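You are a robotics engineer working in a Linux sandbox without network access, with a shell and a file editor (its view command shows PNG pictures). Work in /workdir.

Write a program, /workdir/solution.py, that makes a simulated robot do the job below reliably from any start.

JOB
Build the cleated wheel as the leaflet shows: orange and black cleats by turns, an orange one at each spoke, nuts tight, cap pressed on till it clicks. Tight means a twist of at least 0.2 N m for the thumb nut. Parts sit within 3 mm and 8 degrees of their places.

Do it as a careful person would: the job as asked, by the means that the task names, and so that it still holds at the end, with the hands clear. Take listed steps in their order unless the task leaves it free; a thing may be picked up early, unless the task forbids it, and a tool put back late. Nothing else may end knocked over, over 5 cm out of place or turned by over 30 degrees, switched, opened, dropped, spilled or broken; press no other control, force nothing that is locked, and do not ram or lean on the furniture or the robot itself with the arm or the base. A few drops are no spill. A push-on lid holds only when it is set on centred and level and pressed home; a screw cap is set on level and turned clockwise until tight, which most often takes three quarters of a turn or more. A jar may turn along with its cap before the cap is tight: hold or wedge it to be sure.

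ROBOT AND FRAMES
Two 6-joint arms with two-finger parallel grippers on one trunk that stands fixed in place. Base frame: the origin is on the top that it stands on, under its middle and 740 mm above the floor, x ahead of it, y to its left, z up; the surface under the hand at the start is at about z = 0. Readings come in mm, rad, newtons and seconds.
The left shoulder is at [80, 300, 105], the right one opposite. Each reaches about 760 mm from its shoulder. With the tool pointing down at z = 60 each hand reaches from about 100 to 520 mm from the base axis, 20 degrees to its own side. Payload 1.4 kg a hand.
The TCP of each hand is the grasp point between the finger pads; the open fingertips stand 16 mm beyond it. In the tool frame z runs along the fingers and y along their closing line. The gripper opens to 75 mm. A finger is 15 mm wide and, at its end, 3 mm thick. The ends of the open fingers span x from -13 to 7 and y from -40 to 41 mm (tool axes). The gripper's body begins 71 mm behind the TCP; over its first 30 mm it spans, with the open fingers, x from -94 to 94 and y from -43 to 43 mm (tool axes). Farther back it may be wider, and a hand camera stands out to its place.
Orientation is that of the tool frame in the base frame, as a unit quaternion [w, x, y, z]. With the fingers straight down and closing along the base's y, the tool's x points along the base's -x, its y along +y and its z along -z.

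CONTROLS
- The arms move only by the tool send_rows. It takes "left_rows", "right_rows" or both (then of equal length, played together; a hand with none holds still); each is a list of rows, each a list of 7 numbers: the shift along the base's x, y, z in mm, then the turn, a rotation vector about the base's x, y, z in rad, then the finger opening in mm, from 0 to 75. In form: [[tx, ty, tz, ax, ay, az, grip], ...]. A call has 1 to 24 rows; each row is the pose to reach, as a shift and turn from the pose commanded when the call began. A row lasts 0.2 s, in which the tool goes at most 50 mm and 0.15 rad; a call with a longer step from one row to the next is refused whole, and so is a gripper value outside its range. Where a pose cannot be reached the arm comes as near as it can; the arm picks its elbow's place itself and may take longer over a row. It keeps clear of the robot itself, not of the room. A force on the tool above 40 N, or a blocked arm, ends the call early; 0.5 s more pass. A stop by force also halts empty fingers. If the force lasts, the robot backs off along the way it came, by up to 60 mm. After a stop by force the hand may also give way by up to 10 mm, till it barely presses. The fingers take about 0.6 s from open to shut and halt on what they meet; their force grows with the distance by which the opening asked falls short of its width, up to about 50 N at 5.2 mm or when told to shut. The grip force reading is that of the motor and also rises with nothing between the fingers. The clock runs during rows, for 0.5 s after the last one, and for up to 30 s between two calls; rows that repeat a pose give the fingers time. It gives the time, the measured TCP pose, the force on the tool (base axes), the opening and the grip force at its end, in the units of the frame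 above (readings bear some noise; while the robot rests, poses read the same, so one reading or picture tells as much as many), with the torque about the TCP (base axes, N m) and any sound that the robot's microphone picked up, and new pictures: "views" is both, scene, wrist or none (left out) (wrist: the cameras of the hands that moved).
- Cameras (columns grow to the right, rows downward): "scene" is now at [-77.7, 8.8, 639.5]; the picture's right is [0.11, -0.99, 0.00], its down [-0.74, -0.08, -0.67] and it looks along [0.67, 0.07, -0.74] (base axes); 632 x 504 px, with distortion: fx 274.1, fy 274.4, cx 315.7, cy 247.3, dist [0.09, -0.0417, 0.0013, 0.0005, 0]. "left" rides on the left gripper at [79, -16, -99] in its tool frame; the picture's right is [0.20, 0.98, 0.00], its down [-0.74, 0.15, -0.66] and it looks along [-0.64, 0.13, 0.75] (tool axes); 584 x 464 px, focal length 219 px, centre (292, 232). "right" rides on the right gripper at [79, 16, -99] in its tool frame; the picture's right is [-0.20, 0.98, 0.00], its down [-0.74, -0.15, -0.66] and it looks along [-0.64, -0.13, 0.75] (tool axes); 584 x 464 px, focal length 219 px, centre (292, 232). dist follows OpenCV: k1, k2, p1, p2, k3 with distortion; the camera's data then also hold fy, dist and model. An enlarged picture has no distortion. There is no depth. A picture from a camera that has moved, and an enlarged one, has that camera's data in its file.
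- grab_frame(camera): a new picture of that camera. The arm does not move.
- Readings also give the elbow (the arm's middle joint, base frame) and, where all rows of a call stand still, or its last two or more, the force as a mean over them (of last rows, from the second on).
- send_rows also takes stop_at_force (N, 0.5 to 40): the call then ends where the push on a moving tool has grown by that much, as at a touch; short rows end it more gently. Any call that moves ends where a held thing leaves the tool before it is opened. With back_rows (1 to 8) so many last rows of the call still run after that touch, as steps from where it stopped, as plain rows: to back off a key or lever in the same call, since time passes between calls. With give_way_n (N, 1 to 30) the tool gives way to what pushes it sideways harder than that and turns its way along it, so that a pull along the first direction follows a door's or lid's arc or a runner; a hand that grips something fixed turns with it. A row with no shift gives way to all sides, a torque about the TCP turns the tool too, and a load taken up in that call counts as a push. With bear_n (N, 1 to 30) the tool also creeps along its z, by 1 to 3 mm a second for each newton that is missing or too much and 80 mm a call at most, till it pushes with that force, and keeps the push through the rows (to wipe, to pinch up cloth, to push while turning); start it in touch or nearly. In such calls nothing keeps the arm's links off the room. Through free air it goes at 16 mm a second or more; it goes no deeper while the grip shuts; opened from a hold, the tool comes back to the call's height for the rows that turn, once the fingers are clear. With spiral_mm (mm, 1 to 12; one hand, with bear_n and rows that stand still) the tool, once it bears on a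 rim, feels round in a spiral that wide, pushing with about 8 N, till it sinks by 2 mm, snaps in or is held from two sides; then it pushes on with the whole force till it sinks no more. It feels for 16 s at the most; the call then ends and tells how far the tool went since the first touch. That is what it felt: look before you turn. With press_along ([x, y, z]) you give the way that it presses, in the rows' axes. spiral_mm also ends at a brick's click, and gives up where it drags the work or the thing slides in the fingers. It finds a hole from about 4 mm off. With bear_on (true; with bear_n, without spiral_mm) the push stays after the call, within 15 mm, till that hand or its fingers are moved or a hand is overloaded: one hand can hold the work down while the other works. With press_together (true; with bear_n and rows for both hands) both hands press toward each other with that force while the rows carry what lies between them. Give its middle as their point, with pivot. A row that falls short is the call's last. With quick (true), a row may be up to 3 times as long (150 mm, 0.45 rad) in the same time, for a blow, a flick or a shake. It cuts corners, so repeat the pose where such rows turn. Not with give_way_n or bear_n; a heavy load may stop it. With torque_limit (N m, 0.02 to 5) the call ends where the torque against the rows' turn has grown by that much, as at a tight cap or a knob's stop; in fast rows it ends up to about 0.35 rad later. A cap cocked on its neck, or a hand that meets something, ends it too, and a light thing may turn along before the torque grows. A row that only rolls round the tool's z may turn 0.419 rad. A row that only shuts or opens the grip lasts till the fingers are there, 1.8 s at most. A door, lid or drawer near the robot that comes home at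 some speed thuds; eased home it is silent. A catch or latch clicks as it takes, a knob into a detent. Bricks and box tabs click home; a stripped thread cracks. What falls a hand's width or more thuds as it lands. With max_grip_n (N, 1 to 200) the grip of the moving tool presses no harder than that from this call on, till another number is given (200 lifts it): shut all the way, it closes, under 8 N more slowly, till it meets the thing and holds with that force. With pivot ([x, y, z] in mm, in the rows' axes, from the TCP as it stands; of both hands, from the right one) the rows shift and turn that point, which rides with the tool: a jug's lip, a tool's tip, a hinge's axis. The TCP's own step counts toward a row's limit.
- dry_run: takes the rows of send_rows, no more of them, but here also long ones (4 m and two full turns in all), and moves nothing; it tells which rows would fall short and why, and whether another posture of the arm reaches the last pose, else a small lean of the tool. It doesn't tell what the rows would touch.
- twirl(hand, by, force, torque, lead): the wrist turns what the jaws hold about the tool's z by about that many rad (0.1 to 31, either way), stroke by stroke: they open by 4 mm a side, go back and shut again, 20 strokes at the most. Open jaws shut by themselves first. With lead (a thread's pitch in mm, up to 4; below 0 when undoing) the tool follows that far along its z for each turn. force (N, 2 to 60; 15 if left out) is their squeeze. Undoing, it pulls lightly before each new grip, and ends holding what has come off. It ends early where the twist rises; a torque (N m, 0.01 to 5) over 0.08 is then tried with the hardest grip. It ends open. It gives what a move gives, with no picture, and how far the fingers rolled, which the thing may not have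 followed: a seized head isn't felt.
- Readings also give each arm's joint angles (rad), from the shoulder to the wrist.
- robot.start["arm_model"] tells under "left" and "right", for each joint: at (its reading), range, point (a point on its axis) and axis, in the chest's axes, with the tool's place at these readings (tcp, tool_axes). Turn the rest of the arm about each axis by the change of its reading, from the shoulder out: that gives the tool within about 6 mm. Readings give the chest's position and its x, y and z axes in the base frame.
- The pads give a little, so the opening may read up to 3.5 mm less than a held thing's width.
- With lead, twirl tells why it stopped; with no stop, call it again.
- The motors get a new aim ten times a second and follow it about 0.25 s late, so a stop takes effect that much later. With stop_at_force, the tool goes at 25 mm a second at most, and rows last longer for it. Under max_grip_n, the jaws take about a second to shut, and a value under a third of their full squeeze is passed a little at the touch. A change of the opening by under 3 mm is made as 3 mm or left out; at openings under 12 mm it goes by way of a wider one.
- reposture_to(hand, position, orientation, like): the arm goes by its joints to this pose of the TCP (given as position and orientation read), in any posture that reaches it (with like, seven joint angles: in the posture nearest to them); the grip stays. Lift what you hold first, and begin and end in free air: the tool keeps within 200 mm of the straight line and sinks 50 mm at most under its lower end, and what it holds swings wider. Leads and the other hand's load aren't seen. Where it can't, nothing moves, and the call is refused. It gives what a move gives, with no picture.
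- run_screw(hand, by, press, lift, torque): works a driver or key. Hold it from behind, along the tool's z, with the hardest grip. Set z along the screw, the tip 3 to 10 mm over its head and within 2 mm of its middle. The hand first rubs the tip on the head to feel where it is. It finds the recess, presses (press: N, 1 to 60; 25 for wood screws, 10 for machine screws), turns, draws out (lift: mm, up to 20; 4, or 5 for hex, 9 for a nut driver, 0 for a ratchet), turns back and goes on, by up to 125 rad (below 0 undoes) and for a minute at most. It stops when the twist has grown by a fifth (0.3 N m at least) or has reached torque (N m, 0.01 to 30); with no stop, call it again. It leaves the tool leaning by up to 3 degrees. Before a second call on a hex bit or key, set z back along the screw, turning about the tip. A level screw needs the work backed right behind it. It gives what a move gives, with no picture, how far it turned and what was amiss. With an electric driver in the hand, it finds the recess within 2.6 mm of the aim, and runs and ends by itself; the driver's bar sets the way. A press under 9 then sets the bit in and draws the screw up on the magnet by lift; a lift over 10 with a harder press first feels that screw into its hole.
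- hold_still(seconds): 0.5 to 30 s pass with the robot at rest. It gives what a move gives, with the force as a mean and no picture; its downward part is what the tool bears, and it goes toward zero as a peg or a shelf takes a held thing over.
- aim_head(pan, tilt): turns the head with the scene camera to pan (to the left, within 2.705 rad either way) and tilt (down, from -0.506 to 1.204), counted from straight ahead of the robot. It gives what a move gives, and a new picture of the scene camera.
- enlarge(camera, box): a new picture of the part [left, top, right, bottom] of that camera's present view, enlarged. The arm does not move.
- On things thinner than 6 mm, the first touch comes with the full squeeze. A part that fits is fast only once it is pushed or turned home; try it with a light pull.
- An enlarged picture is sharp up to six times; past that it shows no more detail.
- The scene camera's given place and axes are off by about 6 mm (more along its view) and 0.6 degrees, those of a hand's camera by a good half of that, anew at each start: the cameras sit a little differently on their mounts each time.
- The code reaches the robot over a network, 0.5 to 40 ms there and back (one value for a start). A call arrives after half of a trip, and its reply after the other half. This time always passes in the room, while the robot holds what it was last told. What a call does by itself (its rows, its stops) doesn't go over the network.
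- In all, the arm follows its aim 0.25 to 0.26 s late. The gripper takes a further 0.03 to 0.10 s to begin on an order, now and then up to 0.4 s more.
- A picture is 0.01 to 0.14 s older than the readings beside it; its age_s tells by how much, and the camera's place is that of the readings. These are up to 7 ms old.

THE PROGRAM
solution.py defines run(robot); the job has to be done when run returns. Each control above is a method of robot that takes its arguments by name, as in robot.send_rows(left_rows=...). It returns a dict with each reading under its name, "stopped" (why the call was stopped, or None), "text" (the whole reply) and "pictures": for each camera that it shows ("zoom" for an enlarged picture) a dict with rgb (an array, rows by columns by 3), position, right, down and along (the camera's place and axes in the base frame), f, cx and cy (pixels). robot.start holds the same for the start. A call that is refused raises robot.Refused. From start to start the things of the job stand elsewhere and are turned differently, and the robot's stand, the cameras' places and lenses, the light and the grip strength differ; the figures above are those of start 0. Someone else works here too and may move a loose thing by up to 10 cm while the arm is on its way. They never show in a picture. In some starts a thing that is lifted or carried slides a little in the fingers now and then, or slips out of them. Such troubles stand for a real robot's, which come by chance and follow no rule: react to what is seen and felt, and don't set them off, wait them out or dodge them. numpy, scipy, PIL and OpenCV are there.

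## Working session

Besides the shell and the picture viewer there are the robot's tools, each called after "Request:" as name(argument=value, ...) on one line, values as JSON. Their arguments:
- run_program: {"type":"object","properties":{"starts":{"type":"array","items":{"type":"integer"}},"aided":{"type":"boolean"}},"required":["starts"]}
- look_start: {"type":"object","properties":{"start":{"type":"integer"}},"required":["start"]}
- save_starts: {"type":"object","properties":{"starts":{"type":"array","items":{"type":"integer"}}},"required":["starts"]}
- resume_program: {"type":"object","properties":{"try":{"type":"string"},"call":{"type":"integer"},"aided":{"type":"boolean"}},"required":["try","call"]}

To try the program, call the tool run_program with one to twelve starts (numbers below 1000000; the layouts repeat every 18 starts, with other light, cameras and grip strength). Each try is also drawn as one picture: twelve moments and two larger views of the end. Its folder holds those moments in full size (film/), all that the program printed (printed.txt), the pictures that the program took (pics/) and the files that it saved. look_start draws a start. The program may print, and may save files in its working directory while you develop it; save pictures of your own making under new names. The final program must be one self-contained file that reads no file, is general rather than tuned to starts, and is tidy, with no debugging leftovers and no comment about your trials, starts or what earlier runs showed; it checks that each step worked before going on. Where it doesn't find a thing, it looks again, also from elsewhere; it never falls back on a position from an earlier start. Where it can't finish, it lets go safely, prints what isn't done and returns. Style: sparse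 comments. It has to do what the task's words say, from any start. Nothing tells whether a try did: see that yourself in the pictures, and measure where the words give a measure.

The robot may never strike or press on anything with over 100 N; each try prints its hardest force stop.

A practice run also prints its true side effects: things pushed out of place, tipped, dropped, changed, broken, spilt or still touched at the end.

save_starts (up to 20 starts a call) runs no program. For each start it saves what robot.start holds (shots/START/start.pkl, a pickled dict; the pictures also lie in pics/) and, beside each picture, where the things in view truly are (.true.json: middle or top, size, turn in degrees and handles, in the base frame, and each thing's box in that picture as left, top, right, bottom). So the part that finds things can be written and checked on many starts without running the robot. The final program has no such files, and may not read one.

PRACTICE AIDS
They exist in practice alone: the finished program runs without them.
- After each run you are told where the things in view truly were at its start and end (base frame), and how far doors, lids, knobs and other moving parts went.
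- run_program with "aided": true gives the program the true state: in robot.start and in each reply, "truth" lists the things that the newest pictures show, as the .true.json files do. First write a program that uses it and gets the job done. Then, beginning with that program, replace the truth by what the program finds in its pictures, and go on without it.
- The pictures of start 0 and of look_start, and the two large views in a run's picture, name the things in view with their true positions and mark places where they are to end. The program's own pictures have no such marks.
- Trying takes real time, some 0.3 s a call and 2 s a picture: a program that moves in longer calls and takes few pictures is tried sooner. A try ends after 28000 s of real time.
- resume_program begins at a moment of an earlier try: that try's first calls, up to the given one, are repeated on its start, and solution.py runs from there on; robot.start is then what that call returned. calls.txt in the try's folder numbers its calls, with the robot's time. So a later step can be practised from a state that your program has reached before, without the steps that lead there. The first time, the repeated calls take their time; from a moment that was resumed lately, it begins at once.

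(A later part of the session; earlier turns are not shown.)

View /workdir/tmp/a.png

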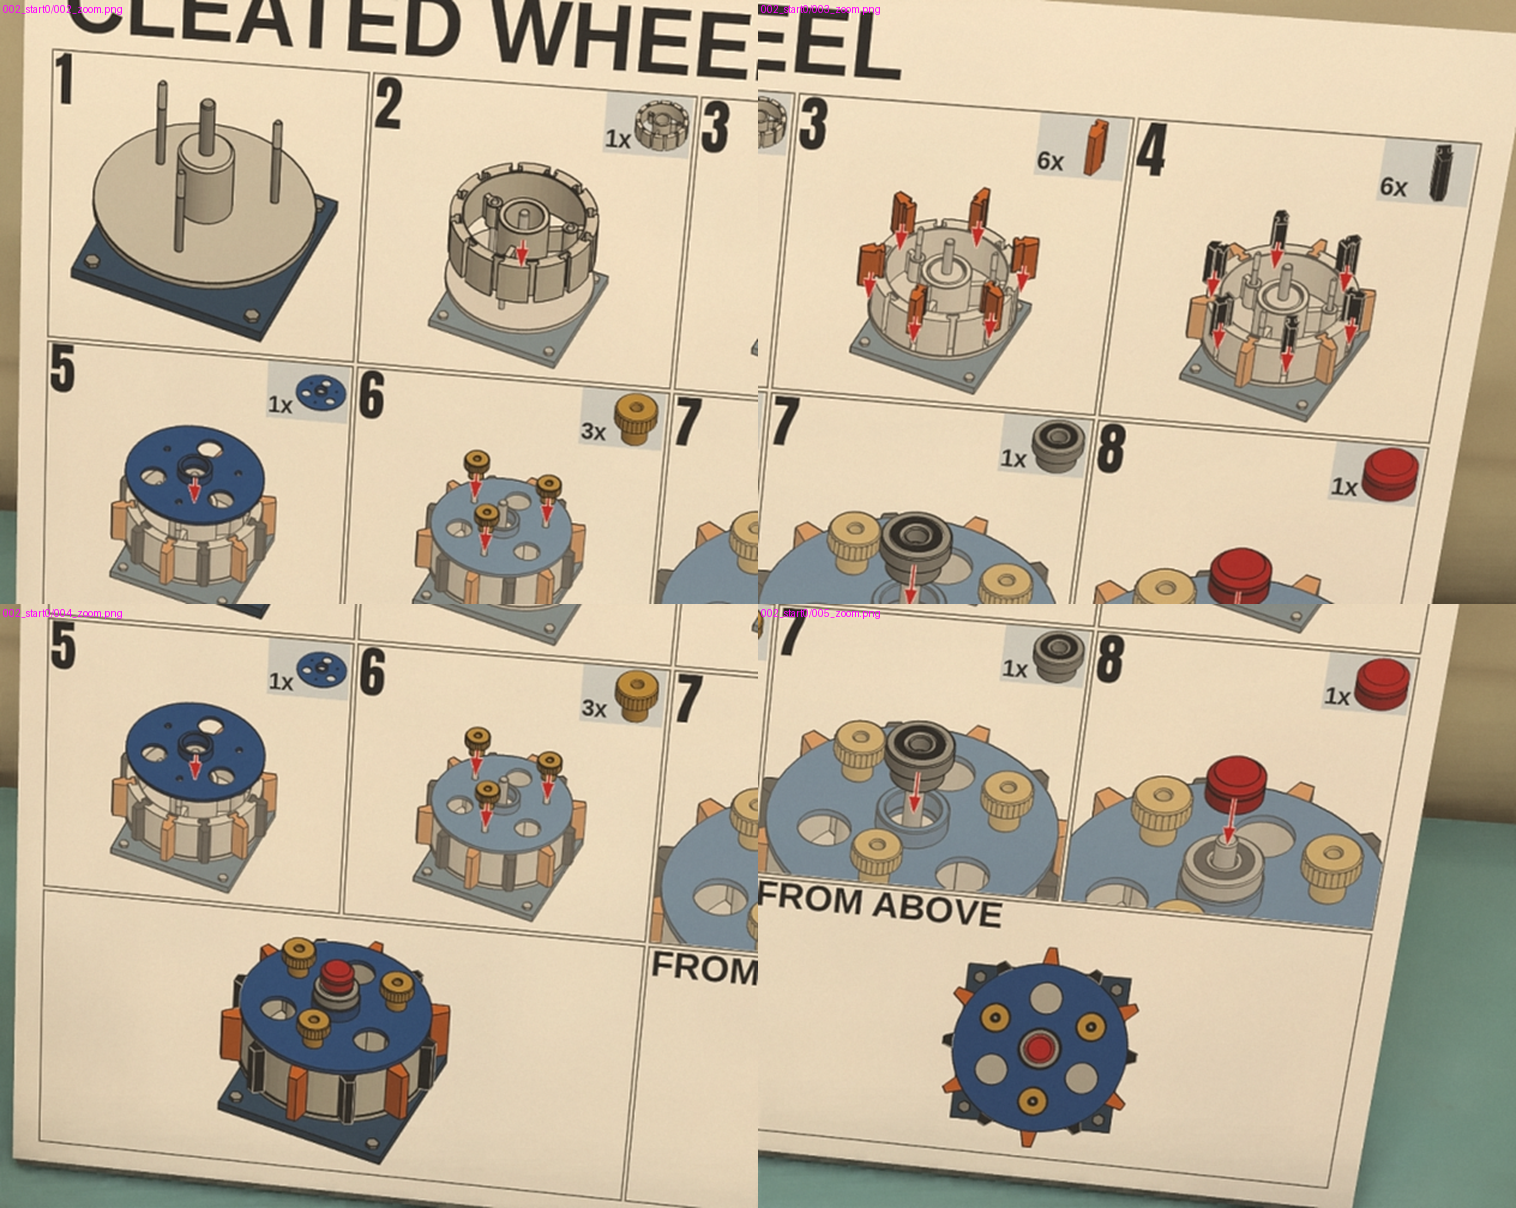

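View /workdir/tmp/b.png

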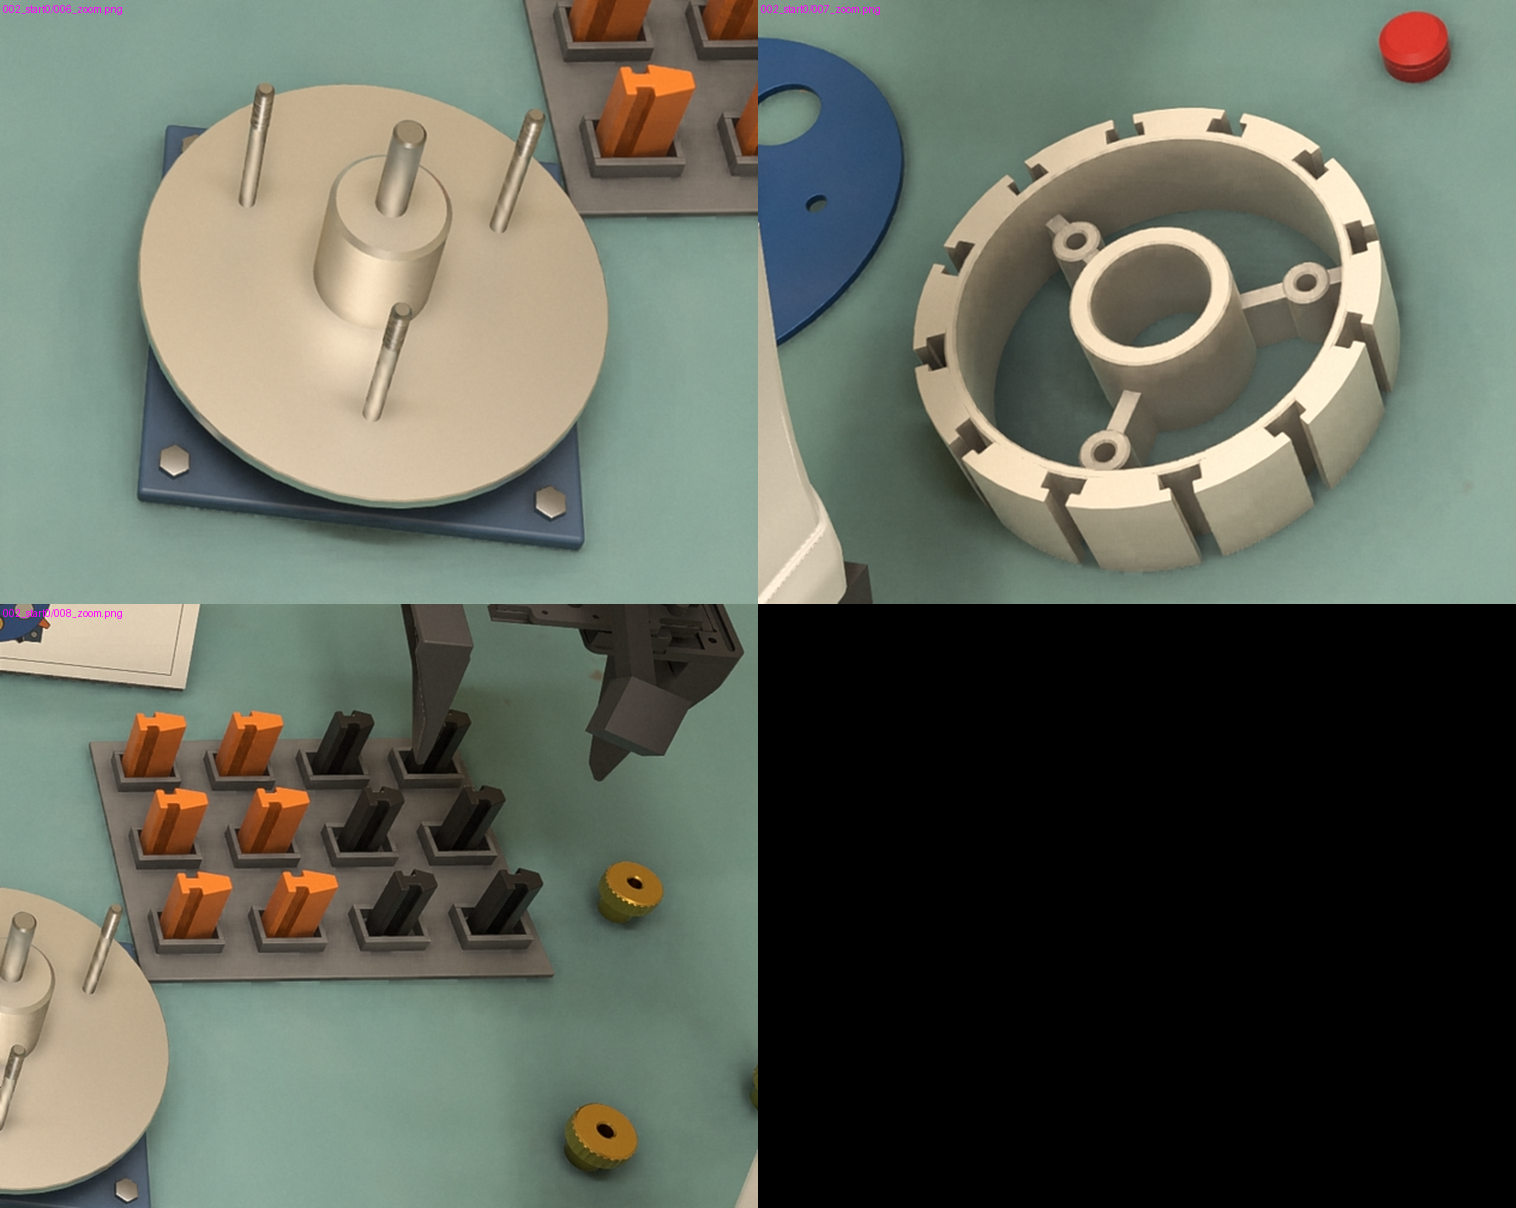

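View /workdir/runs/002_start0/film.png

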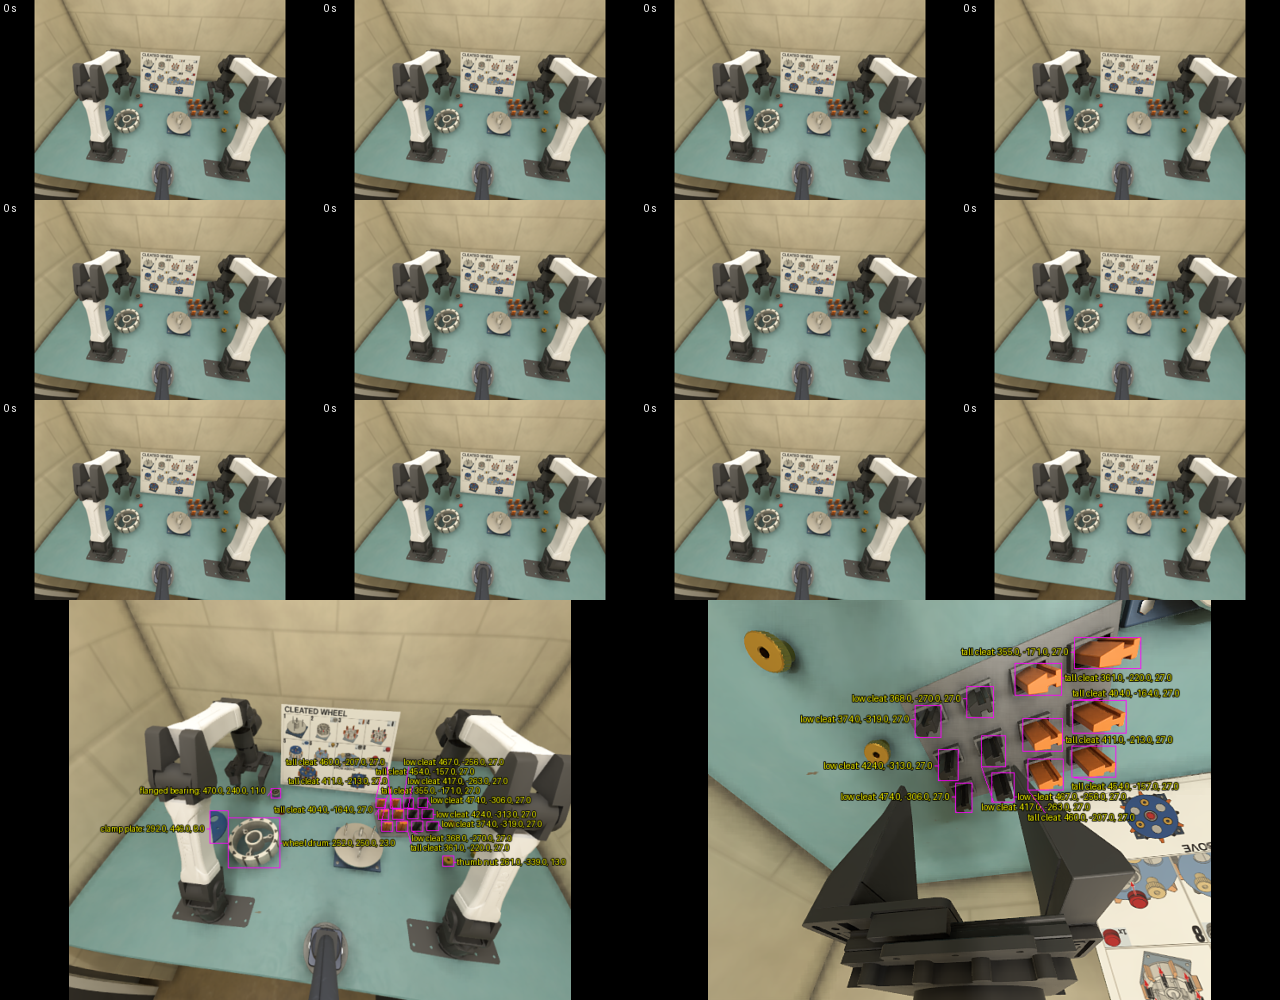

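```bash
cd /workdir; cat > tmp/l.py <<'EOF'
import json,pickle,numpy as np
from PIL import Image
ims=[]
for s in range(18):
    d=pickle.load(open(f'shots/{s}/start.pkl','rb'))
    T={}
    for c in ('scene','left','right'):
        for t in json.load(open(f'shots/{s}/pics/000_{c}.true.json'))['things']:
            T[(t['name'],tuple(t.get('centre',t.get('top',[]))))]=t
    print(s,d['left_position'],d['right_position'],d['head pan, tilt'],d['pictures']['scene']['position'],d['pictures']['scene']['f'],d['pictures']['left']['f'],d['chest position'], d['pictures']['scene']['rgb'].shape, d['pictures']['left']['rgb'].shape)
    cl=[t for t in T.values() if 'cleat' in t['name']]
    print('   cleats',len(cl),np.mean([t['centre'] for t in cl],0).round(),cl[0]['yaw'],set(tuple(t['size']) for t in cl))
    print('   ',[(t['name'],t['centre'][:2],t['yaw'],t['size']) for t in T.values() if 'cleat' not in t['name']])
    ims.append(d['pictures']['scene']['rgb'][100:440,80:600])
for k in range(2):
    Image.fromarray(np.vstack([np.hstack(ims[k*9+r*3:k*9+r*3+3]) for r in range(3)])).save(f'tmp/lay{k}.png')
print({k:v for k,v in d['pictures']['scene'].items() if k!='rgb'})
EOF
python3 tmp/l.py
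```

```text
0 [396.7, 295.9, 114.7] [396.9, -296.1, 120.3] [0.106, 0.838] [-77.7   8.8 639.5] 274.1 219.1 [0.2, 0.1, 105.2] (504, 632, 3) (464, 584, 3)
   cleats 12 [ 414. -238.   27.] -82.0 {(25.0, 14.0, 45.0), (19.0, 14.0, 45.0)}
    [('wheel drum', [252.0, 250.0], -95.0, [150.0, 150.0, 46.0]), ('clamp plate', [292.0, 446.0], -114.0, [152.0, 152.0, 16.0]), ('flanged bearing', [470.0, 240.0], -83.0, [36.0, 36.0, 22.0]), ('thumb nut', [261.0, -339.0], -65.0, [26.0, 26.0, 25.0])]
1 [393.5, 295.7, 110.6] [398.6, -296.0, 119.2] [0.131, 1.058] [-91.8   9.  622.7] 292.3 219.1 [-0.0, -0.1, 104.9] (504, 632, 3) (464, 584, 3)
   cleats 12 [ 329. -271.   27.] -72.0 {(25.0, 14.0, 45.0), (19.0, 14.0, 45.0)}
    [('wheel drum', [271.0, 209.0], -109.0, [150.0, 150.0, 46.0]), ('clamp plate', [242.0, 463.0], -130.0, [152.0, 152.0, 16.0]), ('flanged bearing', [413.0, 319.0], -72.0, [36.0, 36.0, 22.0]), ('thumb nut', [319.0, -419.0], -87.0, [26.0, 26.0, 25.0])]
2 [393.7, 297.3, 115.6] [396.9, -295.8, 120.0] [0.03, 1.007] [-87.7   2.1 626.3] 273.0 219.1 [-0.1, -0.1, 104.9] (504, 632, 3) (464, 584, 3)
   cleats 12 [ 299. -264.   27.] -85.0 {(25.0, 14.0, 45.0), (19.0, 14.0, 45.0)}
    [('wheel drum', [235.0, 202.0], -102.0, [150.0, 150.0, 46.0]), ('clamp plate', [286.0, 397.0], -84.0, [152.0, 152.0, 16.0]), ('flanged bearing', [488.0, 246.0], -71.0, [36.0, 36.0, 22.0]), ('thumb nut', [162.0, -315.0], -87.0, [26.0, 26.0, 25.0])]
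3 [395.6, 295.7, 114.9] [397.5, -295.5, 119.8] [-0.037, 1.026] [-89.   -2.7 624.9] 282.5 219.1 [0.1, -0.3, 105.1] (504, 632, 3) (464, 584, 3)
   cleats 12 [ 393. -286.   27.] -80.0 {(25.0, 14.0, 45.0), (19.0, 14.0, 45.0)}
    [('wheel drum', [228.0, 226.0], -44.0, [150.0, 150.0, 46.0]), ('clamp plate', [377.0, 447.0], -82.0, [152.0, 152.0, 16.0]), ('flanged bearing', [425.0, 301.0], -76.0, [36.0, 36.0, 22.0]), ('thumb nut', [147.0, -456.0], -104.0, [26.0, 26.0, 25.0])]
4 [395.3, 295.2, 114.7] [398.4, -295.6, 119.9] [0.052, 1.009] [-87.9   3.8 626.2] 285.5 219.1 [0.1, -0.0, 105.2] (504, 632, 3) (464, 584, 3)
   cleats 12 [ 326. -249.   27.] -90.0 {(25.0, 14.0, 45.0), (19.0, 14.0, 45.0)}
    [('wheel drum', [221.0, 220.0], -67.0, [150.0, 150.0, 46.0]), ('clamp plate', [389.0, 468.0], -85.0, [152.0, 152.0, 16.0]), ('flanged bearing', [261.0, 370.0], -98.0, [36.0, 36.0, 22.0]), ('thumb nut', [302.0, -457.0], -59.0, [26.0, 26.0, 25.0])]
5 [387.0, 220.3, 133.9] [187.7, -628.5, 118.5] [0.028, 1.204] [-102.4    1.7  613.5] 306.4 219.1 [-0.1, -0.1, 105.0] (504, 632, 3) (464, 584, 3)
   cleats 12 [ 492. -326.   27.] -62.0 {(25.0, 14.0, 45.0), (19.0, 14.0, 45.0)}
    [('wheel drum', [120.0, -107.0], -15.0, [150.0, 150.0, 46.0]), ('clamp plate', [-72.0, 185.0], -53.0, [152.0, 152.0, 16.0]), ('flanged bearing', [45.0, 103.0], -65.0, [36.0, 36.0, 22.0]), ('thumb nut', [546.0, -497.0], -46.0, [26.0, 26.0, 25.0])]
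6 [398.0, 295.5, 104.7] [397.7, -295.7, 119.9] [0.138, 1.051] [-91.3   9.6 623.2] 290.8 219.1 [0.4, 0.1, 105.1] (504, 632, 3) (464, 584, 3)
   cleats 12 [ 269. -262.   27.] -97.0 {(25.0, 14.0, 45.0), (19.0, 14.0, 45.0)}
    [('wheel drum', [285.0, 212.0], -89.0, [150.0, 150.0, 46.0]), ('clamp plate', [225.0, 431.0], -141.0, [152.0, 152.0, 16.0]), ('flanged bearing', [416.0, 301.0], -115.0, [36.0, 36.0, 22.0]), ('thumb nut', [336.0, -429.0], -93.0, [26.0, 26.0, 25.0])]
7 [396.3, 295.9, 115.3] [397.3, -296.1, 120.2] [0.056, 1.023] [-88.8   4.  625.2] 269.6 219.1 [-0.0, -0.2, 105.0] (504, 632, 3) (464, 584, 3)
   cleats 12 [ 226. -273.   27.] -75.0 {(25.0, 14.0, 45.0), (19.0, 14.0, 45.0)}
    [('wheel drum', [236.0, 235.0], -90.0, [150.0, 150.0, 46.0]), ('clamp plate', [319.0, 447.0], -125.0, [152.0, 152.0, 16.0]), ('flanged bearing', [470.0, 357.0], -97.0, [36.0, 36.0, 22.0]), ('thumb nut', [402.0, -359.0], -128.0, [26.0, 26.0, 25.0])]
8 [398.4, 295.5, 116.4] [396.9, -296.1, 120.2] [-0.012, 1.004] [-87.4  -0.9 626.7] 284.6 219.1 [0.0, -0.1, 104.8] (504, 632, 3) (464, 584, 3)
   cleats 12 [ 256. -281.   27.] -89.0 {(25.0, 14.0, 45.0), (19.0, 14.0, 45.0)}
    [('wheel drum', [223.0, 218.0], -88.0, [150.0, 150.0, 46.0]), ('clamp plate', [389.0, 438.0], -83.0, [152.0, 152.0, 16.0]), ('flanged bearing', [448.0, 328.0], -118.0, [36.0, 36.0, 22.0]), ('thumb nut', [385.0, -366.0], -56.0, [26.0, 26.0, 25.0])]
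9 [397.4, 295.8, 124.6] [68.3, -571.4, 121.9] [-0.387, 0.965] [-90.4 -28.4 629.4] 293.9 219.1 [-0.1, -0.1, 104.9] (504, 632, 3) (464, 584, 3)
   cleats 12 [ 208. -520.   27.] -81.0 {(25.0, 14.0, 45.0), (19.0, 14.0, 45.0)}
    [('wheel drum', [182.0, -127.0], -108.0, [150.0, 150.0, 46.0]), ('clamp plate', [217.0, 96.0], -145.0, [152.0, 152.0, 16.0]), ('flanged bearing', [426.0, 27.0], -102.0, [36.0, 36.0, 22.0]), ('thumb nut', [90.0, -549.0], -91.0, [26.0, 26.0, 25.0])]
10 [398.1, 295.4, 105.5] [396.4, -295.5, 120.8] [-0.014, 1.023] [-88.7  -1.  625.2] 273.6 219.1 [-0.2, 0.0, 105.0] (504, 632, 3) (464, 584, 3)
   cleats 12 [ 255. -275.   27.] -93.0 {(25.0, 14.0, 45.0), (19.0, 14.0, 45.0)}
    [('wheel drum', [224.0, 233.0], -63.0, [150.0, 150.0, 46.0]), ('clamp plate', [404.0, 432.0], -94.0, [152.0, 152.0, 16.0]), ('flanged bearing', [483.0, 243.0], -86.0, [36.0, 36.0, 22.0]), ('thumb nut', [301.0, -458.0], -109.0, [26.0, 26.0, 25.0])]
11 [302.8, 297.0, 178.5] [187.9, -628.3, 118.9] [0.077, 1.204] [-102.6    4.4  613.4] 281.0 219.1 [0.0, -0.1, 105.0] (504, 632, 3) (464, 584, 3)
   cleats 12 [ 489. -307.   27.] -38.0 {(25.0, 14.0, 45.0), (19.0, 14.0, 45.0)}
    [('wheel drum', [159.0, -49.0], -41.0, [150.0, 150.0, 46.0]), ('clamp plate', [-102.0, 150.0], -91.0, [152.0, 152.0, 16.0]), ('flanged bearing', [70.0, 55.0], -39.0, [36.0, 36.0, 22.0]), ('thumb nut', [460.0, -444.0], -58.0, [26.0, 26.0, 25.0])]
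12 [393.8, 295.5, 114.8] [398.4, -295.7, 119.6] [0.047, 0.967] [-85.1   3.5 629.2] 286.5 219.1 [0.1, 0.1, 105.0] (504, 632, 3) (464, 584, 3)
   cleats 12 [ 232. -273.   27.] -66.0 {(25.0, 14.0, 45.0), (19.0, 14.0, 45.0)}
    [('wheel drum', [229.0, 211.0], -86.0, [150.0, 150.0, 46.0]), ('clamp plate', [195.0, 391.0], -89.0, [152.0, 152.0, 16.0]), ('flanged bearing', [513.0, 319.0], -73.0, [36.0, 36.0, 22.0]), ('thumb nut', [436.0, -327.0], -74.0, [26.0, 26.0, 25.0])]
13 [396.1, 296.0, 122.7] [68.4, -571.5, 120.9] [-0.321, 1.122] [-99.2 -20.2 618.4] 274.1 219.1 [0.1, 0.1, 104.9] (504, 632, 3) (464, 584, 3)
   cleats 12 [ 214. -518.   27.] -94.0 {(25.0, 14.0, 45.0), (19.0, 14.0, 45.0)}
    [('wheel drum', [170.0, -80.0], -58.0, [150.0, 150.0, 46.0]), ('clamp plate', [192.0, 146.0], -96.0, [152.0, 152.0, 16.0]), ('flanged bearing', [472.0, 44.0], -63.0, [36.0, 36.0, 22.0]), ('thumb nut', [216.0, -661.0], -76.0, [26.0, 26.0, 25.0])]
14 [395.7, 295.8, 114.7] [396.4, -295.6, 120.3] [0.063, 1.038] [-89.9   4.4 624.1] 306.2 219.1 [0.0, 0.0, 105.1] (504, 632, 3) (464, 584, 3)
   cleats 12 [ 333. -248.   27.] -85.0 {(25.0, 14.0, 45.0), (19.0, 14.0, 45.0)}
    [('wheel drum', [290.0, 248.0], -96.0, [150.0, 150.0, 46.0]), ('clamp plate', [215.0, 434.0], -102.0, [152.0, 152.0, 16.0]), ('flanged bearing', [400.0, 321.0], -67.0, [36.0, 36.0, 22.0]), ('thumb nut', [193.0, -338.0], -56.0, [26.0, 26.0, 25.0])]
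15 [396.6, 295.2, 114.8] [397.0, -295.9, 120.2] [0.01, 1.004] [-87.5   0.8 626.5] 278.1 219.1 [-0.2, -0.1, 105.1] (504, 632, 3) (464, 584, 3)
   cleats 12 [ 363. -283.   27.] -94.0 {(25.0, 14.0, 45.0), (19.0, 14.0, 45.0)}
    [('wheel drum', [243.0, 217.0], -96.0, [150.0, 150.0, 46.0]), ('clamp plate', [427.0, 444.0], -110.0, [152.0, 152.0, 16.0]), ('flanged bearing', [384.0, 306.0], -91.0, [36.0, 36.0, 22.0]), ('thumb nut', [333.0, -425.0], -94.0, [26.0, 26.0, 25.0])]
16 [396.0, 295.4, 109.2] [398.5, -296.1, 127.1] [0.072, 0.958] [-84.7   5.4 629.9] 284.8 219.1 [0.3, -0.0, 105.2] (504, 632, 3) (464, 584, 3)
   cleats 12 [ 286. -267.   27.] -90.0 {(25.0, 14.0, 45.0), (19.0, 14.0, 45.0)}
    [('wheel drum', [274.0, 223.0], -103.0, [150.0, 150.0, 46.0]), ('clamp plate', [254.0, 463.0], -80.0, [152.0, 152.0, 16.0]), ('flanged bearing', [309.0, 340.0], -96.0, [36.0, 36.0, 22.0]), ('thumb nut', [282.0, -443.0], -106.0, [26.0, 26.0, 25.0])]
17 [397.6, 296.1, 104.6] [396.8, -297.1, 119.9] [0.209, 1.124] [-97.4  13.3 618.4] 286.2 219.1 [-0.1, 0.0, 105.1] (504, 632, 3) (464, 584, 3)
   cleats 12 [ 356. -264.   27.] -98.0 {(25.0, 14.0, 45.0), (19.0, 14.0, 45.0)}
    [('wheel drum', [203.0, 227.0], -98.0, [150.0, 150.0, 46.0]), ('clamp plate', [215.0, 481.0], -138.0, [152.0, 152.0, 16.0]), ('flanged bearing', [369.0, 386.0], -128.0, [36.0, 36.0, 22.0]), ('thumb nut', [154.0, -303.0], -91.0, [26.0, 26.0, 25.0])]
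{'position': array([-97.4,  13.3, 618.4]), 'right': array([ 0.2086, -0.978 ,  0.    ]), 'down': array([-0.8818, -0.1881, -0.4324]), 'along': array([ 0.4229,  0.0902, -0.9017]), 'f': 286.2, 'cx': 315.7, 'cy': 247.3, 'fy': 286.5, 'dist': array([ 0.09  , -0.0417,  0.0013,  0.0005,  0.    ]), 'model': 'radial', 'age_s': 0.034}
```

View /workdir/tmp/lay0.png

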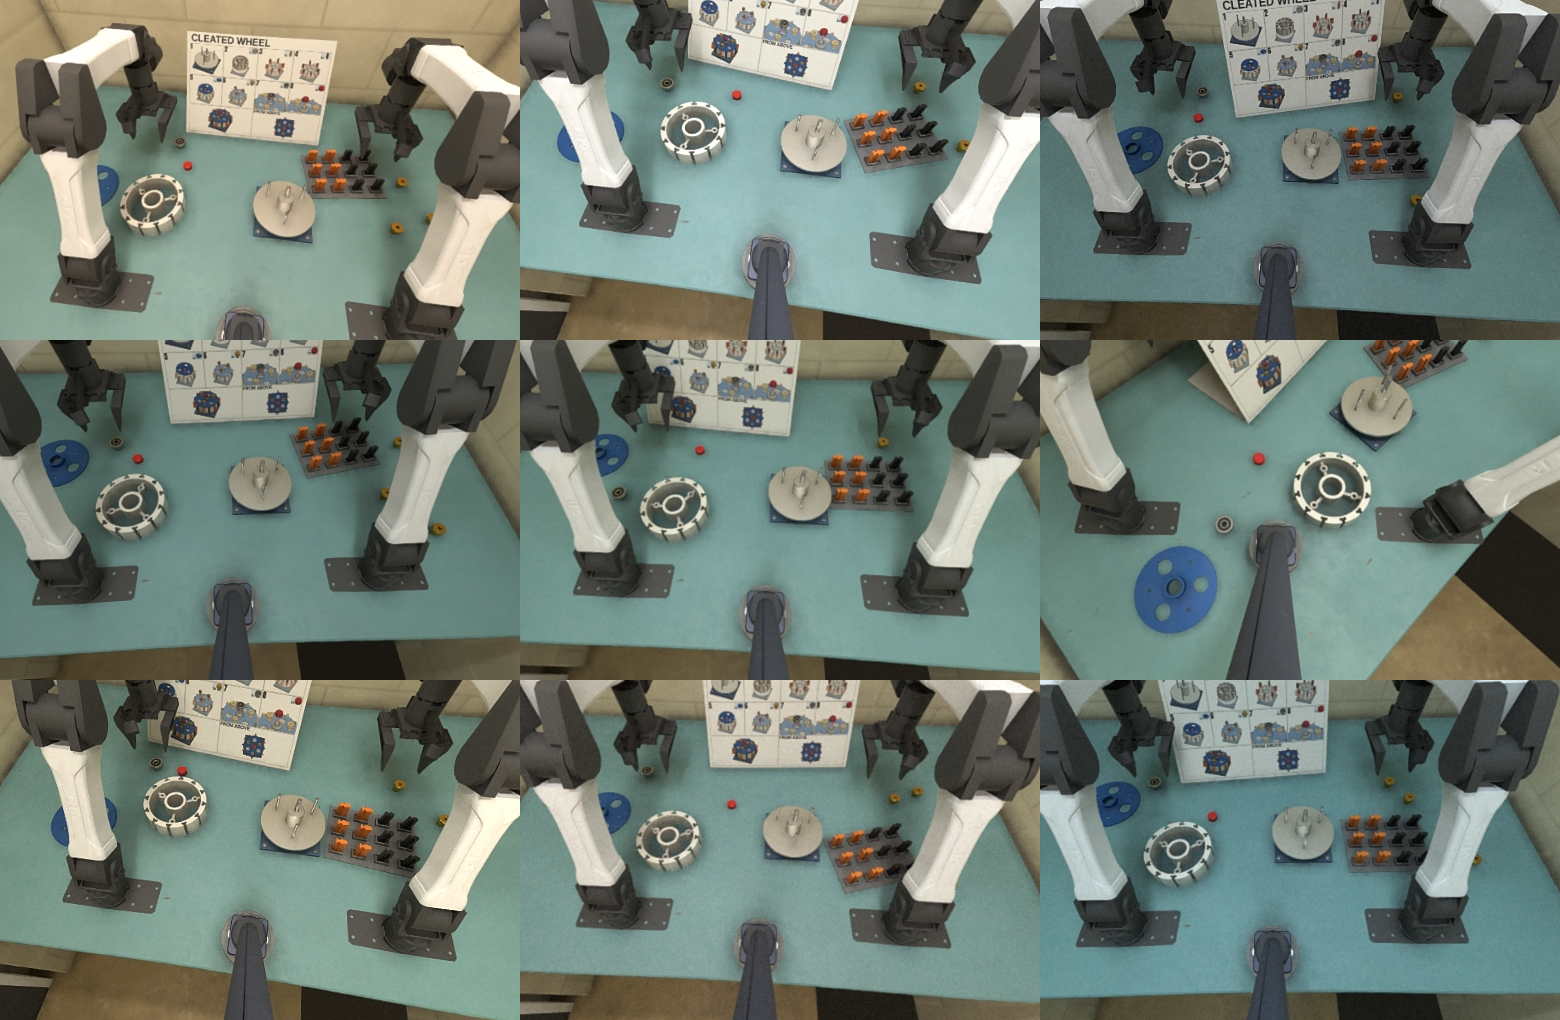

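View /workdir/tmp/lay1.png

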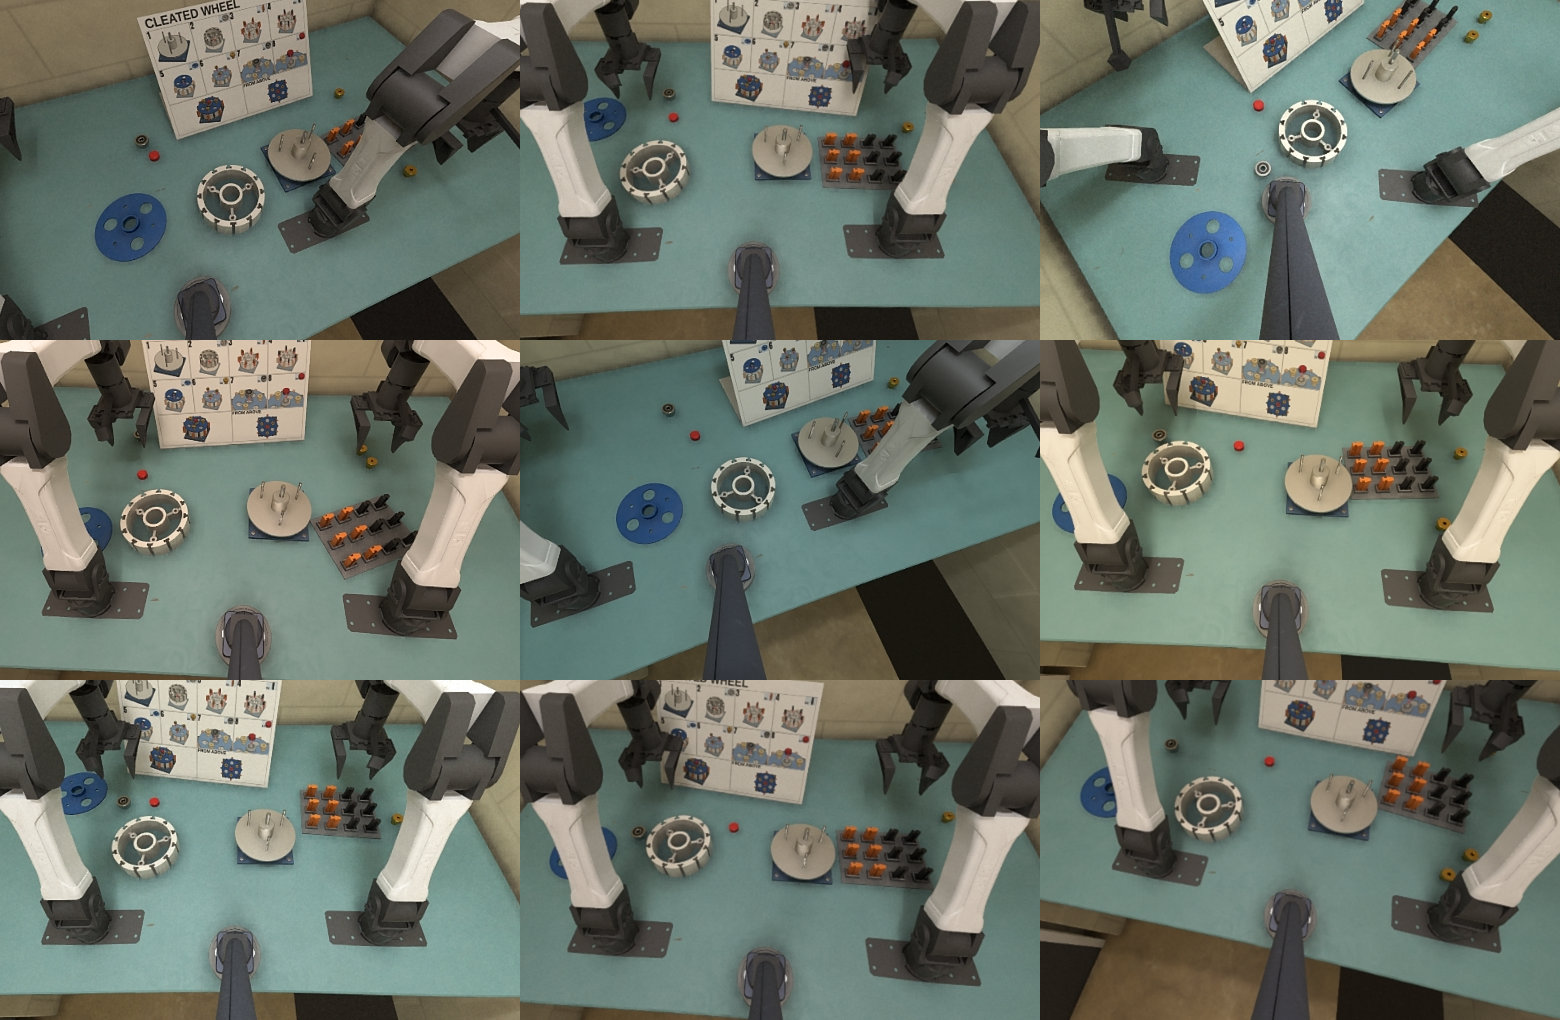

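```bash
cd /workdir; cat > tmp/k.py <<'EOF'
import pickle,numpy as np
from scipy.spatial.transform import Rotation as Ro
np.set_printoptions(precision=3,suppress=True,linewidth=150)
def fk(m,q,pts=False):
    R=np.eye(3);t=np.zeros(3);P=[];A=[]
    for i in range(7):
        a=np.array(m['axis'][i]);p=np.array(m['point'][i])
        P.append(R@p+t);A.append(R@a)
        if np.linalg.norm(a)<.5: continue
        r=Ro.from_rotvec(a/np.linalg.norm(a)*(q[i]-m['at'][i])).as_matrix()
        t=t+R@(p-r@p);R=R@r
    if pts: return np.array(P),np.array(A)
    return R@np.array(m['tcp'])+t, R@np.array(m['tool_axes']).T
for s in (0,1,5,9,11):
    d=pickle.load(open(f'shots/{s}/start.pkl','rb'))
    for h in ('left','right'):
        m=d['arm_model'][h]
        q0=[0,0,0,np.pi/2,0,np.pi/2,0]
        P,A=fk(m,q0,True)
        p,R=fk(m,q0)
        if s in(0,5): print(s,h,'\n',np.hstack([P,A]),p,'\n',R)
        else: print(s,h,p,R.ravel(),m['range']==pickle.load(open(f'shots/0/start.pkl','rb'))['arm_model'][h]['range'])
        p,R=fk(m,d[h+'_joint angles']);qq=d[h+'_orientation']
        print('  ',d[h+'_joint angles'],p+d['chest position']-d[h+'_position'],Ro.from_matrix(R@Ro.from_quat(qq[1:]+qq[:1]).as_matrix().T).as_rotvec())
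EOF
python3 tmp/k.py; pip list 2>/dev/null | head -50; which gcc g++ cc
```

```text
0 left 
 [[ 60.    300.    -40.9     0.      0.     -1.   ]
 [ 80.001 299.968   0.     -0.      1.      0.   ]
 [ 80.001 299.968   0.      0.      0.      0.   ]
 [ 79.976 300.003 263.969  -0.      1.      0.   ]
 [325.067 300.015 323.965  -0.      1.     -0.   ]
 [399.016 300.038 363.411   0.     -0.      1.   ]
 [434.284 299.974 323.897  -1.     -0.      0.   ]] [565.343 300.042 279.892] 
 [[-0. -0.  1.]
 [ 0.  1.  0.]
 [-1.  0. -0.]]
   [0.009, 0.442, 0.0, 1.328, 1.389, 1.566, 0.009] [ 0.236  0.004 -0.048] [ 0.001 -0.001 -0.002]
0 right 
 [[  60.    -300.     -40.9      0.       0.       1.   ]
 [  80.001 -299.95     0.       0.       1.       0.   ]
 [  80.001 -299.95     0.       0.       0.       0.   ]
 [  80.012 -300.017  263.994    0.       1.       0.   ]
 [ 324.965 -300.003  324.052    0.       1.      -0.   ]
 [ 399.021 -299.985  363.578   -0.      -0.      -1.   ]
 [ 434.321 -300.022  324.103    1.      -0.      -0.   ]] [ 565.326 -300.07   280.039] 
 [[-0.  0.  1.]
 [-0.  1. -0.]
 [-1. -0. -0.]]
   [0.007, 0.459, 0.0, 1.283, 1.431, 1.564, 0.009] [0.321 0.033 0.157] [-0.001 -0.    -0.   ]
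1 left [565.389 300.008 280.115] [ 0.  0.  1.  0.  1. -0. -1.  0.  0.] True
   [0.009, 0.442, 0.0, 1.346, 1.386, 1.564, 0.009] [-0.174 -0.31   0.003] [-0.001  0.     0.   ]
1 right [ 565.3   -299.968  280.041] [ 0. -0.  1. -0.  1.  0. -1. -0.  0.] True
   [0.009, 0.459, 0.0, 1.286, 1.422, 1.566, 0.009] [-0.057  0.161 -0.07 ] [ 0.001 -0.001  0.002]
5 left 
 [[ 60.    300.    -40.9     0.      0.     -1.   ]
 [ 80.024 300.03    0.      0.      1.      0.   ]
 [ 80.024 300.03    0.      0.      0.      0.   ]
 [ 79.968 299.964 264.025   0.      1.     -0.   ]
 [325.02  299.936 323.96    0.      1.     -0.   ]
 [398.992 299.94  363.414   0.      0.      1.   ]
 [434.324 299.955 323.995  -1.      0.      0.   ]] [565.25  299.962 279.932] 
 [[-0.  0.  1.]
 [-0.  1. -0.]
 [-1. -0. -0.]]
   [0.208, 0.433, 0.0, 1.262, 1.456, 1.564, 0.216] [-0.454 -0.167  0.151] [-0.001  0.003 -0.   ]
5 right 
 [[  60.    -300.     -40.9      0.       0.       1.   ]
 [  80.041 -299.961    0.      -0.       1.       0.   ]
 [  80.041 -299.961    0.       0.       0.       0.   ]
 [  79.911 -299.972  264.027   -0.       1.       0.   ]
 [ 324.926 -299.99   323.981   -0.       1.      -0.   ]
 [ 398.877 -299.998  363.552    0.       0.      -1.   ]
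 [ 434.23  -299.961  324.001    1.       0.       0.   ]] [ 565.245 -299.971  280.008] 
 [[ 0. -0.  1.]
 [ 0.  1.  0.]
 [-1.  0.  0.]]
   [-1.084, 0.377, 0.0, 1.401, 1.356, 1.581, -1.082] [ 0.327 -0.278  0.236] [-0.001 -0.001  0.002]
9 left [565.23  299.985 280.1  ] [ 0. -0.  1. -0.  1.  0. -1. -0.  0.] True
   [0.007, 0.443, 0.0, 1.285, 1.428, 1.564, 0.007] [-0.441  0.291  0.199] [0.001 0.    0.   ]
9 right [ 565.304 -299.954  280.063] [ 0.  0.  1. -0.  1. -0. -1. -0.  0.] True
   [-1.379, 0.021, 0.0, 1.817, 1.307, 1.574, -1.372] [-0.141 -0.28   0.052] [-0.001 -0.    -0.001]
11 left [565.369 300.025 280.044] [ 0. -0.  1. -0.  1.  0. -1. -0.  0.] True
   [0.01, -0.367, 0.0, 1.937, 1.089, 1.571, 0.01] [ 0.008  0.104 -0.171] [0.001 0.    0.   ]
11 right [ 565.272 -300.082  279.999] [-0. -0.  1.  0.  1. -0. -1.  0. -0.] True
   [-1.084, 0.377, 0.0, 1.4, 1.36, 1.581, -1.08] [-0.139  0.221  0.174] [-0.001  0.001 -0.   ]which: no gcc in (/usr/local/sbin:/usr/local/bin:/usr/sbin:/usr/bin:/sbin:/bin)
which: no g++ in (/usr/local/sbin:/usr/local/bin:/usr/sbin:/usr/bin:/sbin:/bin)
which: no cc in (/usr/local/sbin:/usr/local/bin:/usr/sbin:/usr/bin:/sbin:/bin)
```

```bash
cd /workdir; mkdir -p src; cat > src/kin.py <<'EOF'
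import numpy as np
from scipy.spatial.transform import Rotation

X, Y, Z = np.eye(3)
SIDE = {'left': 1.0, 'right': -1.0}
TCP_FROM_WRIST = np.array([44.0, 0.0, 166.3])
LOW = np.array([-2.583, -1.536, 0.035, -1.536, 0.035, -2.059])
HIGH = np.array([3.019, 2.059, 3.054, 1.536, 3.107, 2.059])

def rot(v):
    return Rotation.from_rotvec(v).as_matrix()
def rotvec(R):
    return Rotation.from_matrix(R).as_rotvec()
def pose(R=np.eye(3), p=(0, 0, 0)):
    T = np.eye(4); T[:3, :3] = R; T[:3, 3] = p
    return T
def inv(T):
    return pose(T[:3, :3].T, -T[:3, :3].T @ T[:3, 3])
def chain(hand, q):
    s = -SIDE[hand]
    steps = [((60, -300 * s, 64), Z * s, q[0]), ((20, 0, 41), Y, q[1]), ((0, 0, 264), Y, q[2] - np.pi / 2),
             ((245, 0, 60), Y, q[3]), ((74, 0, 0), -Z * s, q[4] - np.pi / 2), ((0, 0, 0), X * s, q[5])]
    T = np.eye(4); F = []; A = []
    for p, a, ang in steps:
        T = T @ pose(rot(a * ang), p)
        F.append(T); A.append(T[:3, :3] @ a)
    F.append(T @ pose(rot(Y * np.pi / 2), (166.3, 0, -44)))
    return F, np.array(A)
def fk(hand, q):
    return chain(hand, q)[0][-1]
def ik(hand, T):
    s = -SIDE[hand]
    R = T[:3, :3]
    w = T[:3, 3] - R @ TCP_FROM_WRIST - (60, -300 * s, 105)
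    az = np.arctan2(w[1], w[0])
    M = rot(-Z * az) @ R @ rot(-Y * np.pi / 2)
    pitch = np.arctan2(-M[2, 0], M[0, 0])
    yaw = np.arcsin(np.clip(M[1, 0], -1, 1))
    roll = np.arctan2(-M[1, 2], M[1, 1])
    r = np.hypot(w[0], w[1]) - 20 - 74 * np.cos(pitch)
    h = w[2] + 74 * np.sin(pitch)
    d = np.hypot(r, h); a = 264.0; b = np.hypot(245, 60)
    if d > a + b or d < abs(a - b):
        return None
    q2 = np.arctan2(r, h) - np.arccos((a * a + d * d - b * b) / (2 * a * d))
    bend = np.pi - np.arccos((a * a + b * b - d * d) / (2 * a * b))
    q3 = bend + np.arctan2(60, 245)
    return np.array([az * s, q2, q3, pitch - q2 - q3 + np.pi / 2, np.pi / 2 - yaw * s, roll * s])
def down(yaw, tilt=0.0):
    return rot(Z * yaw) @ rot(Y * (np.pi - tilt))
EOF
cat > src/dev.py <<'EOF'
import pickle,time
from kin import *
class Dev:
    def __init__(s,robot):
        s.r=robot; s.last=robot.start; s.log=[]; s.cmd={}; s.grip={'left':75,'right':75}; s.n=0
        for h in SIDE: s.cmd[h]=s.read(h)
    def read(s,h):
        q=s.last[h+'_orientation']
        return pose(Rotation.from_quat(list(q[1:])+[q[0]]).as_matrix(),s.last[h+'_position'])
    def q(s,h): return np.delete(s.last[h+'_joint angles'],2)
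    def call(s,name,**k):
        t=time.time()
        r=getattr(s.r,name)(**k); s.n+=1
        if 'left_position' in r or 'right_position' in r: s.last={**s.last,**r}
        s.log.append((s.n,name,k,{a:b for a,b in r.items() if a!='pictures'},{a:b for a,b in s.last.items() if a!='pictures'},{h:T.copy() for h,T in s.cmd.items()},time.time()-t))
        return r
    def rows(s,h,Ts,grip=None,**k):
        if grip is not None: s.grip[h]=grip
        for i in range(0,len(Ts),24):
            C=s.cmd[h]
            rows=[[*map(float,T[:3,3]-C[:3,3]),*map(float,rotvec(T[:3,:3]@C[:3,:3].T)),float(s.grip[h])] for T in Ts[i:i+24]]
            s.cmd[h]=Ts[i:i+24][-1]
            r=s.call('send_rows',**{h+'_rows':rows},**k)
            if r['stopped']: print('STOP',r['text']); break
        return r
    def go(s,h,T,grip=None,step=35,hold=1,**k):
        C=s.cmd[h]; v=rotvec(T[:3,:3]@C[:3,:3].T); d=T[:3,3]-C[:3,3]
        n=int(max(np.linalg.norm(v)/0.12,np.linalg.norm(d)/step))+1
        return s.rows(h,[pose(rot(v*i/n)@C[:3,:3],C[:3,3]+d*i/n) for i in range(1,n+1)]+[T]*hold,grip,**k)
    def save(s): pickle.dump(s.log,open('log.pkl','wb'))
EOF
cat > tmp/k2.py <<'EOF'
import sys,pickle; sys.path.insert(0,'src')
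from kin import *
np.set_printoptions(precision=3,suppress=True,linewidth=150)
for s in (0,5,9,11):
    d=pickle.load(open(f'shots/{s}/start.pkl','rb'))
    for h in SIDE:
        q=np.delete(d[h+'_joint angles'],2); T=fk(h,q); print(T[:3,3]-d[h+'_position'],ik(h,T)-q)
for h in SIDE:
    q=np.array([.4,.3,1.2,.8,1.2,-.9]);print(ik(h,fk(h,q))-q)
EOF
python3 tmp/k2.py
cat > solution.py <<'EOF'
import sys,os; sys.path.insert(0,'/workdir/src')
def run(robot):
    print(os.getcwd(), os.path.exists('/workdir/src'))
    from dev import Dev,np,pose,down,ik,fk,rot,rotvec,time
    np.set_printoptions(precision=1,suppress=True,linewidth=150)
    D=Dev(robot); h='right'
    D.cmd[h]=pose(down(0),(397.5,-296,120))
    T=pose(down(0.6,0.2),(280,-110,150))
    r=D.go(h,T); print(r['text'])
    r=D.call('dry_run',right_rows=[[0,0,100,0,0,0,75]]); print(r)
    def rep(tag):
        print(tag,D.read(h)[:3,3]-D.cmd[h][:3,3],1000*(D.q(h)-ik(h,D.cmd[h])),D.last[h+'_contact_force'],D.last[h+'_moment'],D.last['time_s'])
    rep('go')
    D.call('hold_still',seconds=1); rep('hold')
    D.call('hold_still',seconds=3); rep('hold')
    for ax in range(3):
        for d in (1,2,3,4,6,8,6,4,2,0,-2,-4,0):
            T2=T.copy();T2[ax,3]+=d
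            D.go(h,T2,hold=0); rep(f'ax{ax} {d}')
    q=ik(h,T)
    for amp in (0.02,0.04):
      for sg in (1,-1):
        D.rows(h,[fk(h,q+sg*amp*(1-i/12)*(-1)**i) for i in range(13)]); rep('dither')
    print(sum(l[-1] for l in D.log),len(D.log))
    D.save()
EOF
```

```text
[ 0.055 -0.125 -0.234] [-0.  0. -0.  0.  0. -0.]
[ 0.165 -0.014 -0.036] [ 0.  0.  0. -0.  0.  0.]
[-0.341 -0.035  0.105] [-0.  0.  0. -0.  0. -0.]
[ 0.407 -0.207  0.229] [ 0.  0. -0.  0.  0.  0.]
[-0.338  0.402  0.184] [ 0. -0.  0. -0.  0.  0.]
[-0.043 -0.19   0.094] [ 0. -0.  0.  0.  0.  0.]
[-0.047  0.166 -0.16 ] [-0. -0.  0.  0.  0. -0.]
[-0.133  0.325  0.138] [ 0. -0.  0. -0.  0.  0.]
[-0. -0.  0. -0.  0. -0.]
[-0. -0.  0. -0.  0. -0.]
```

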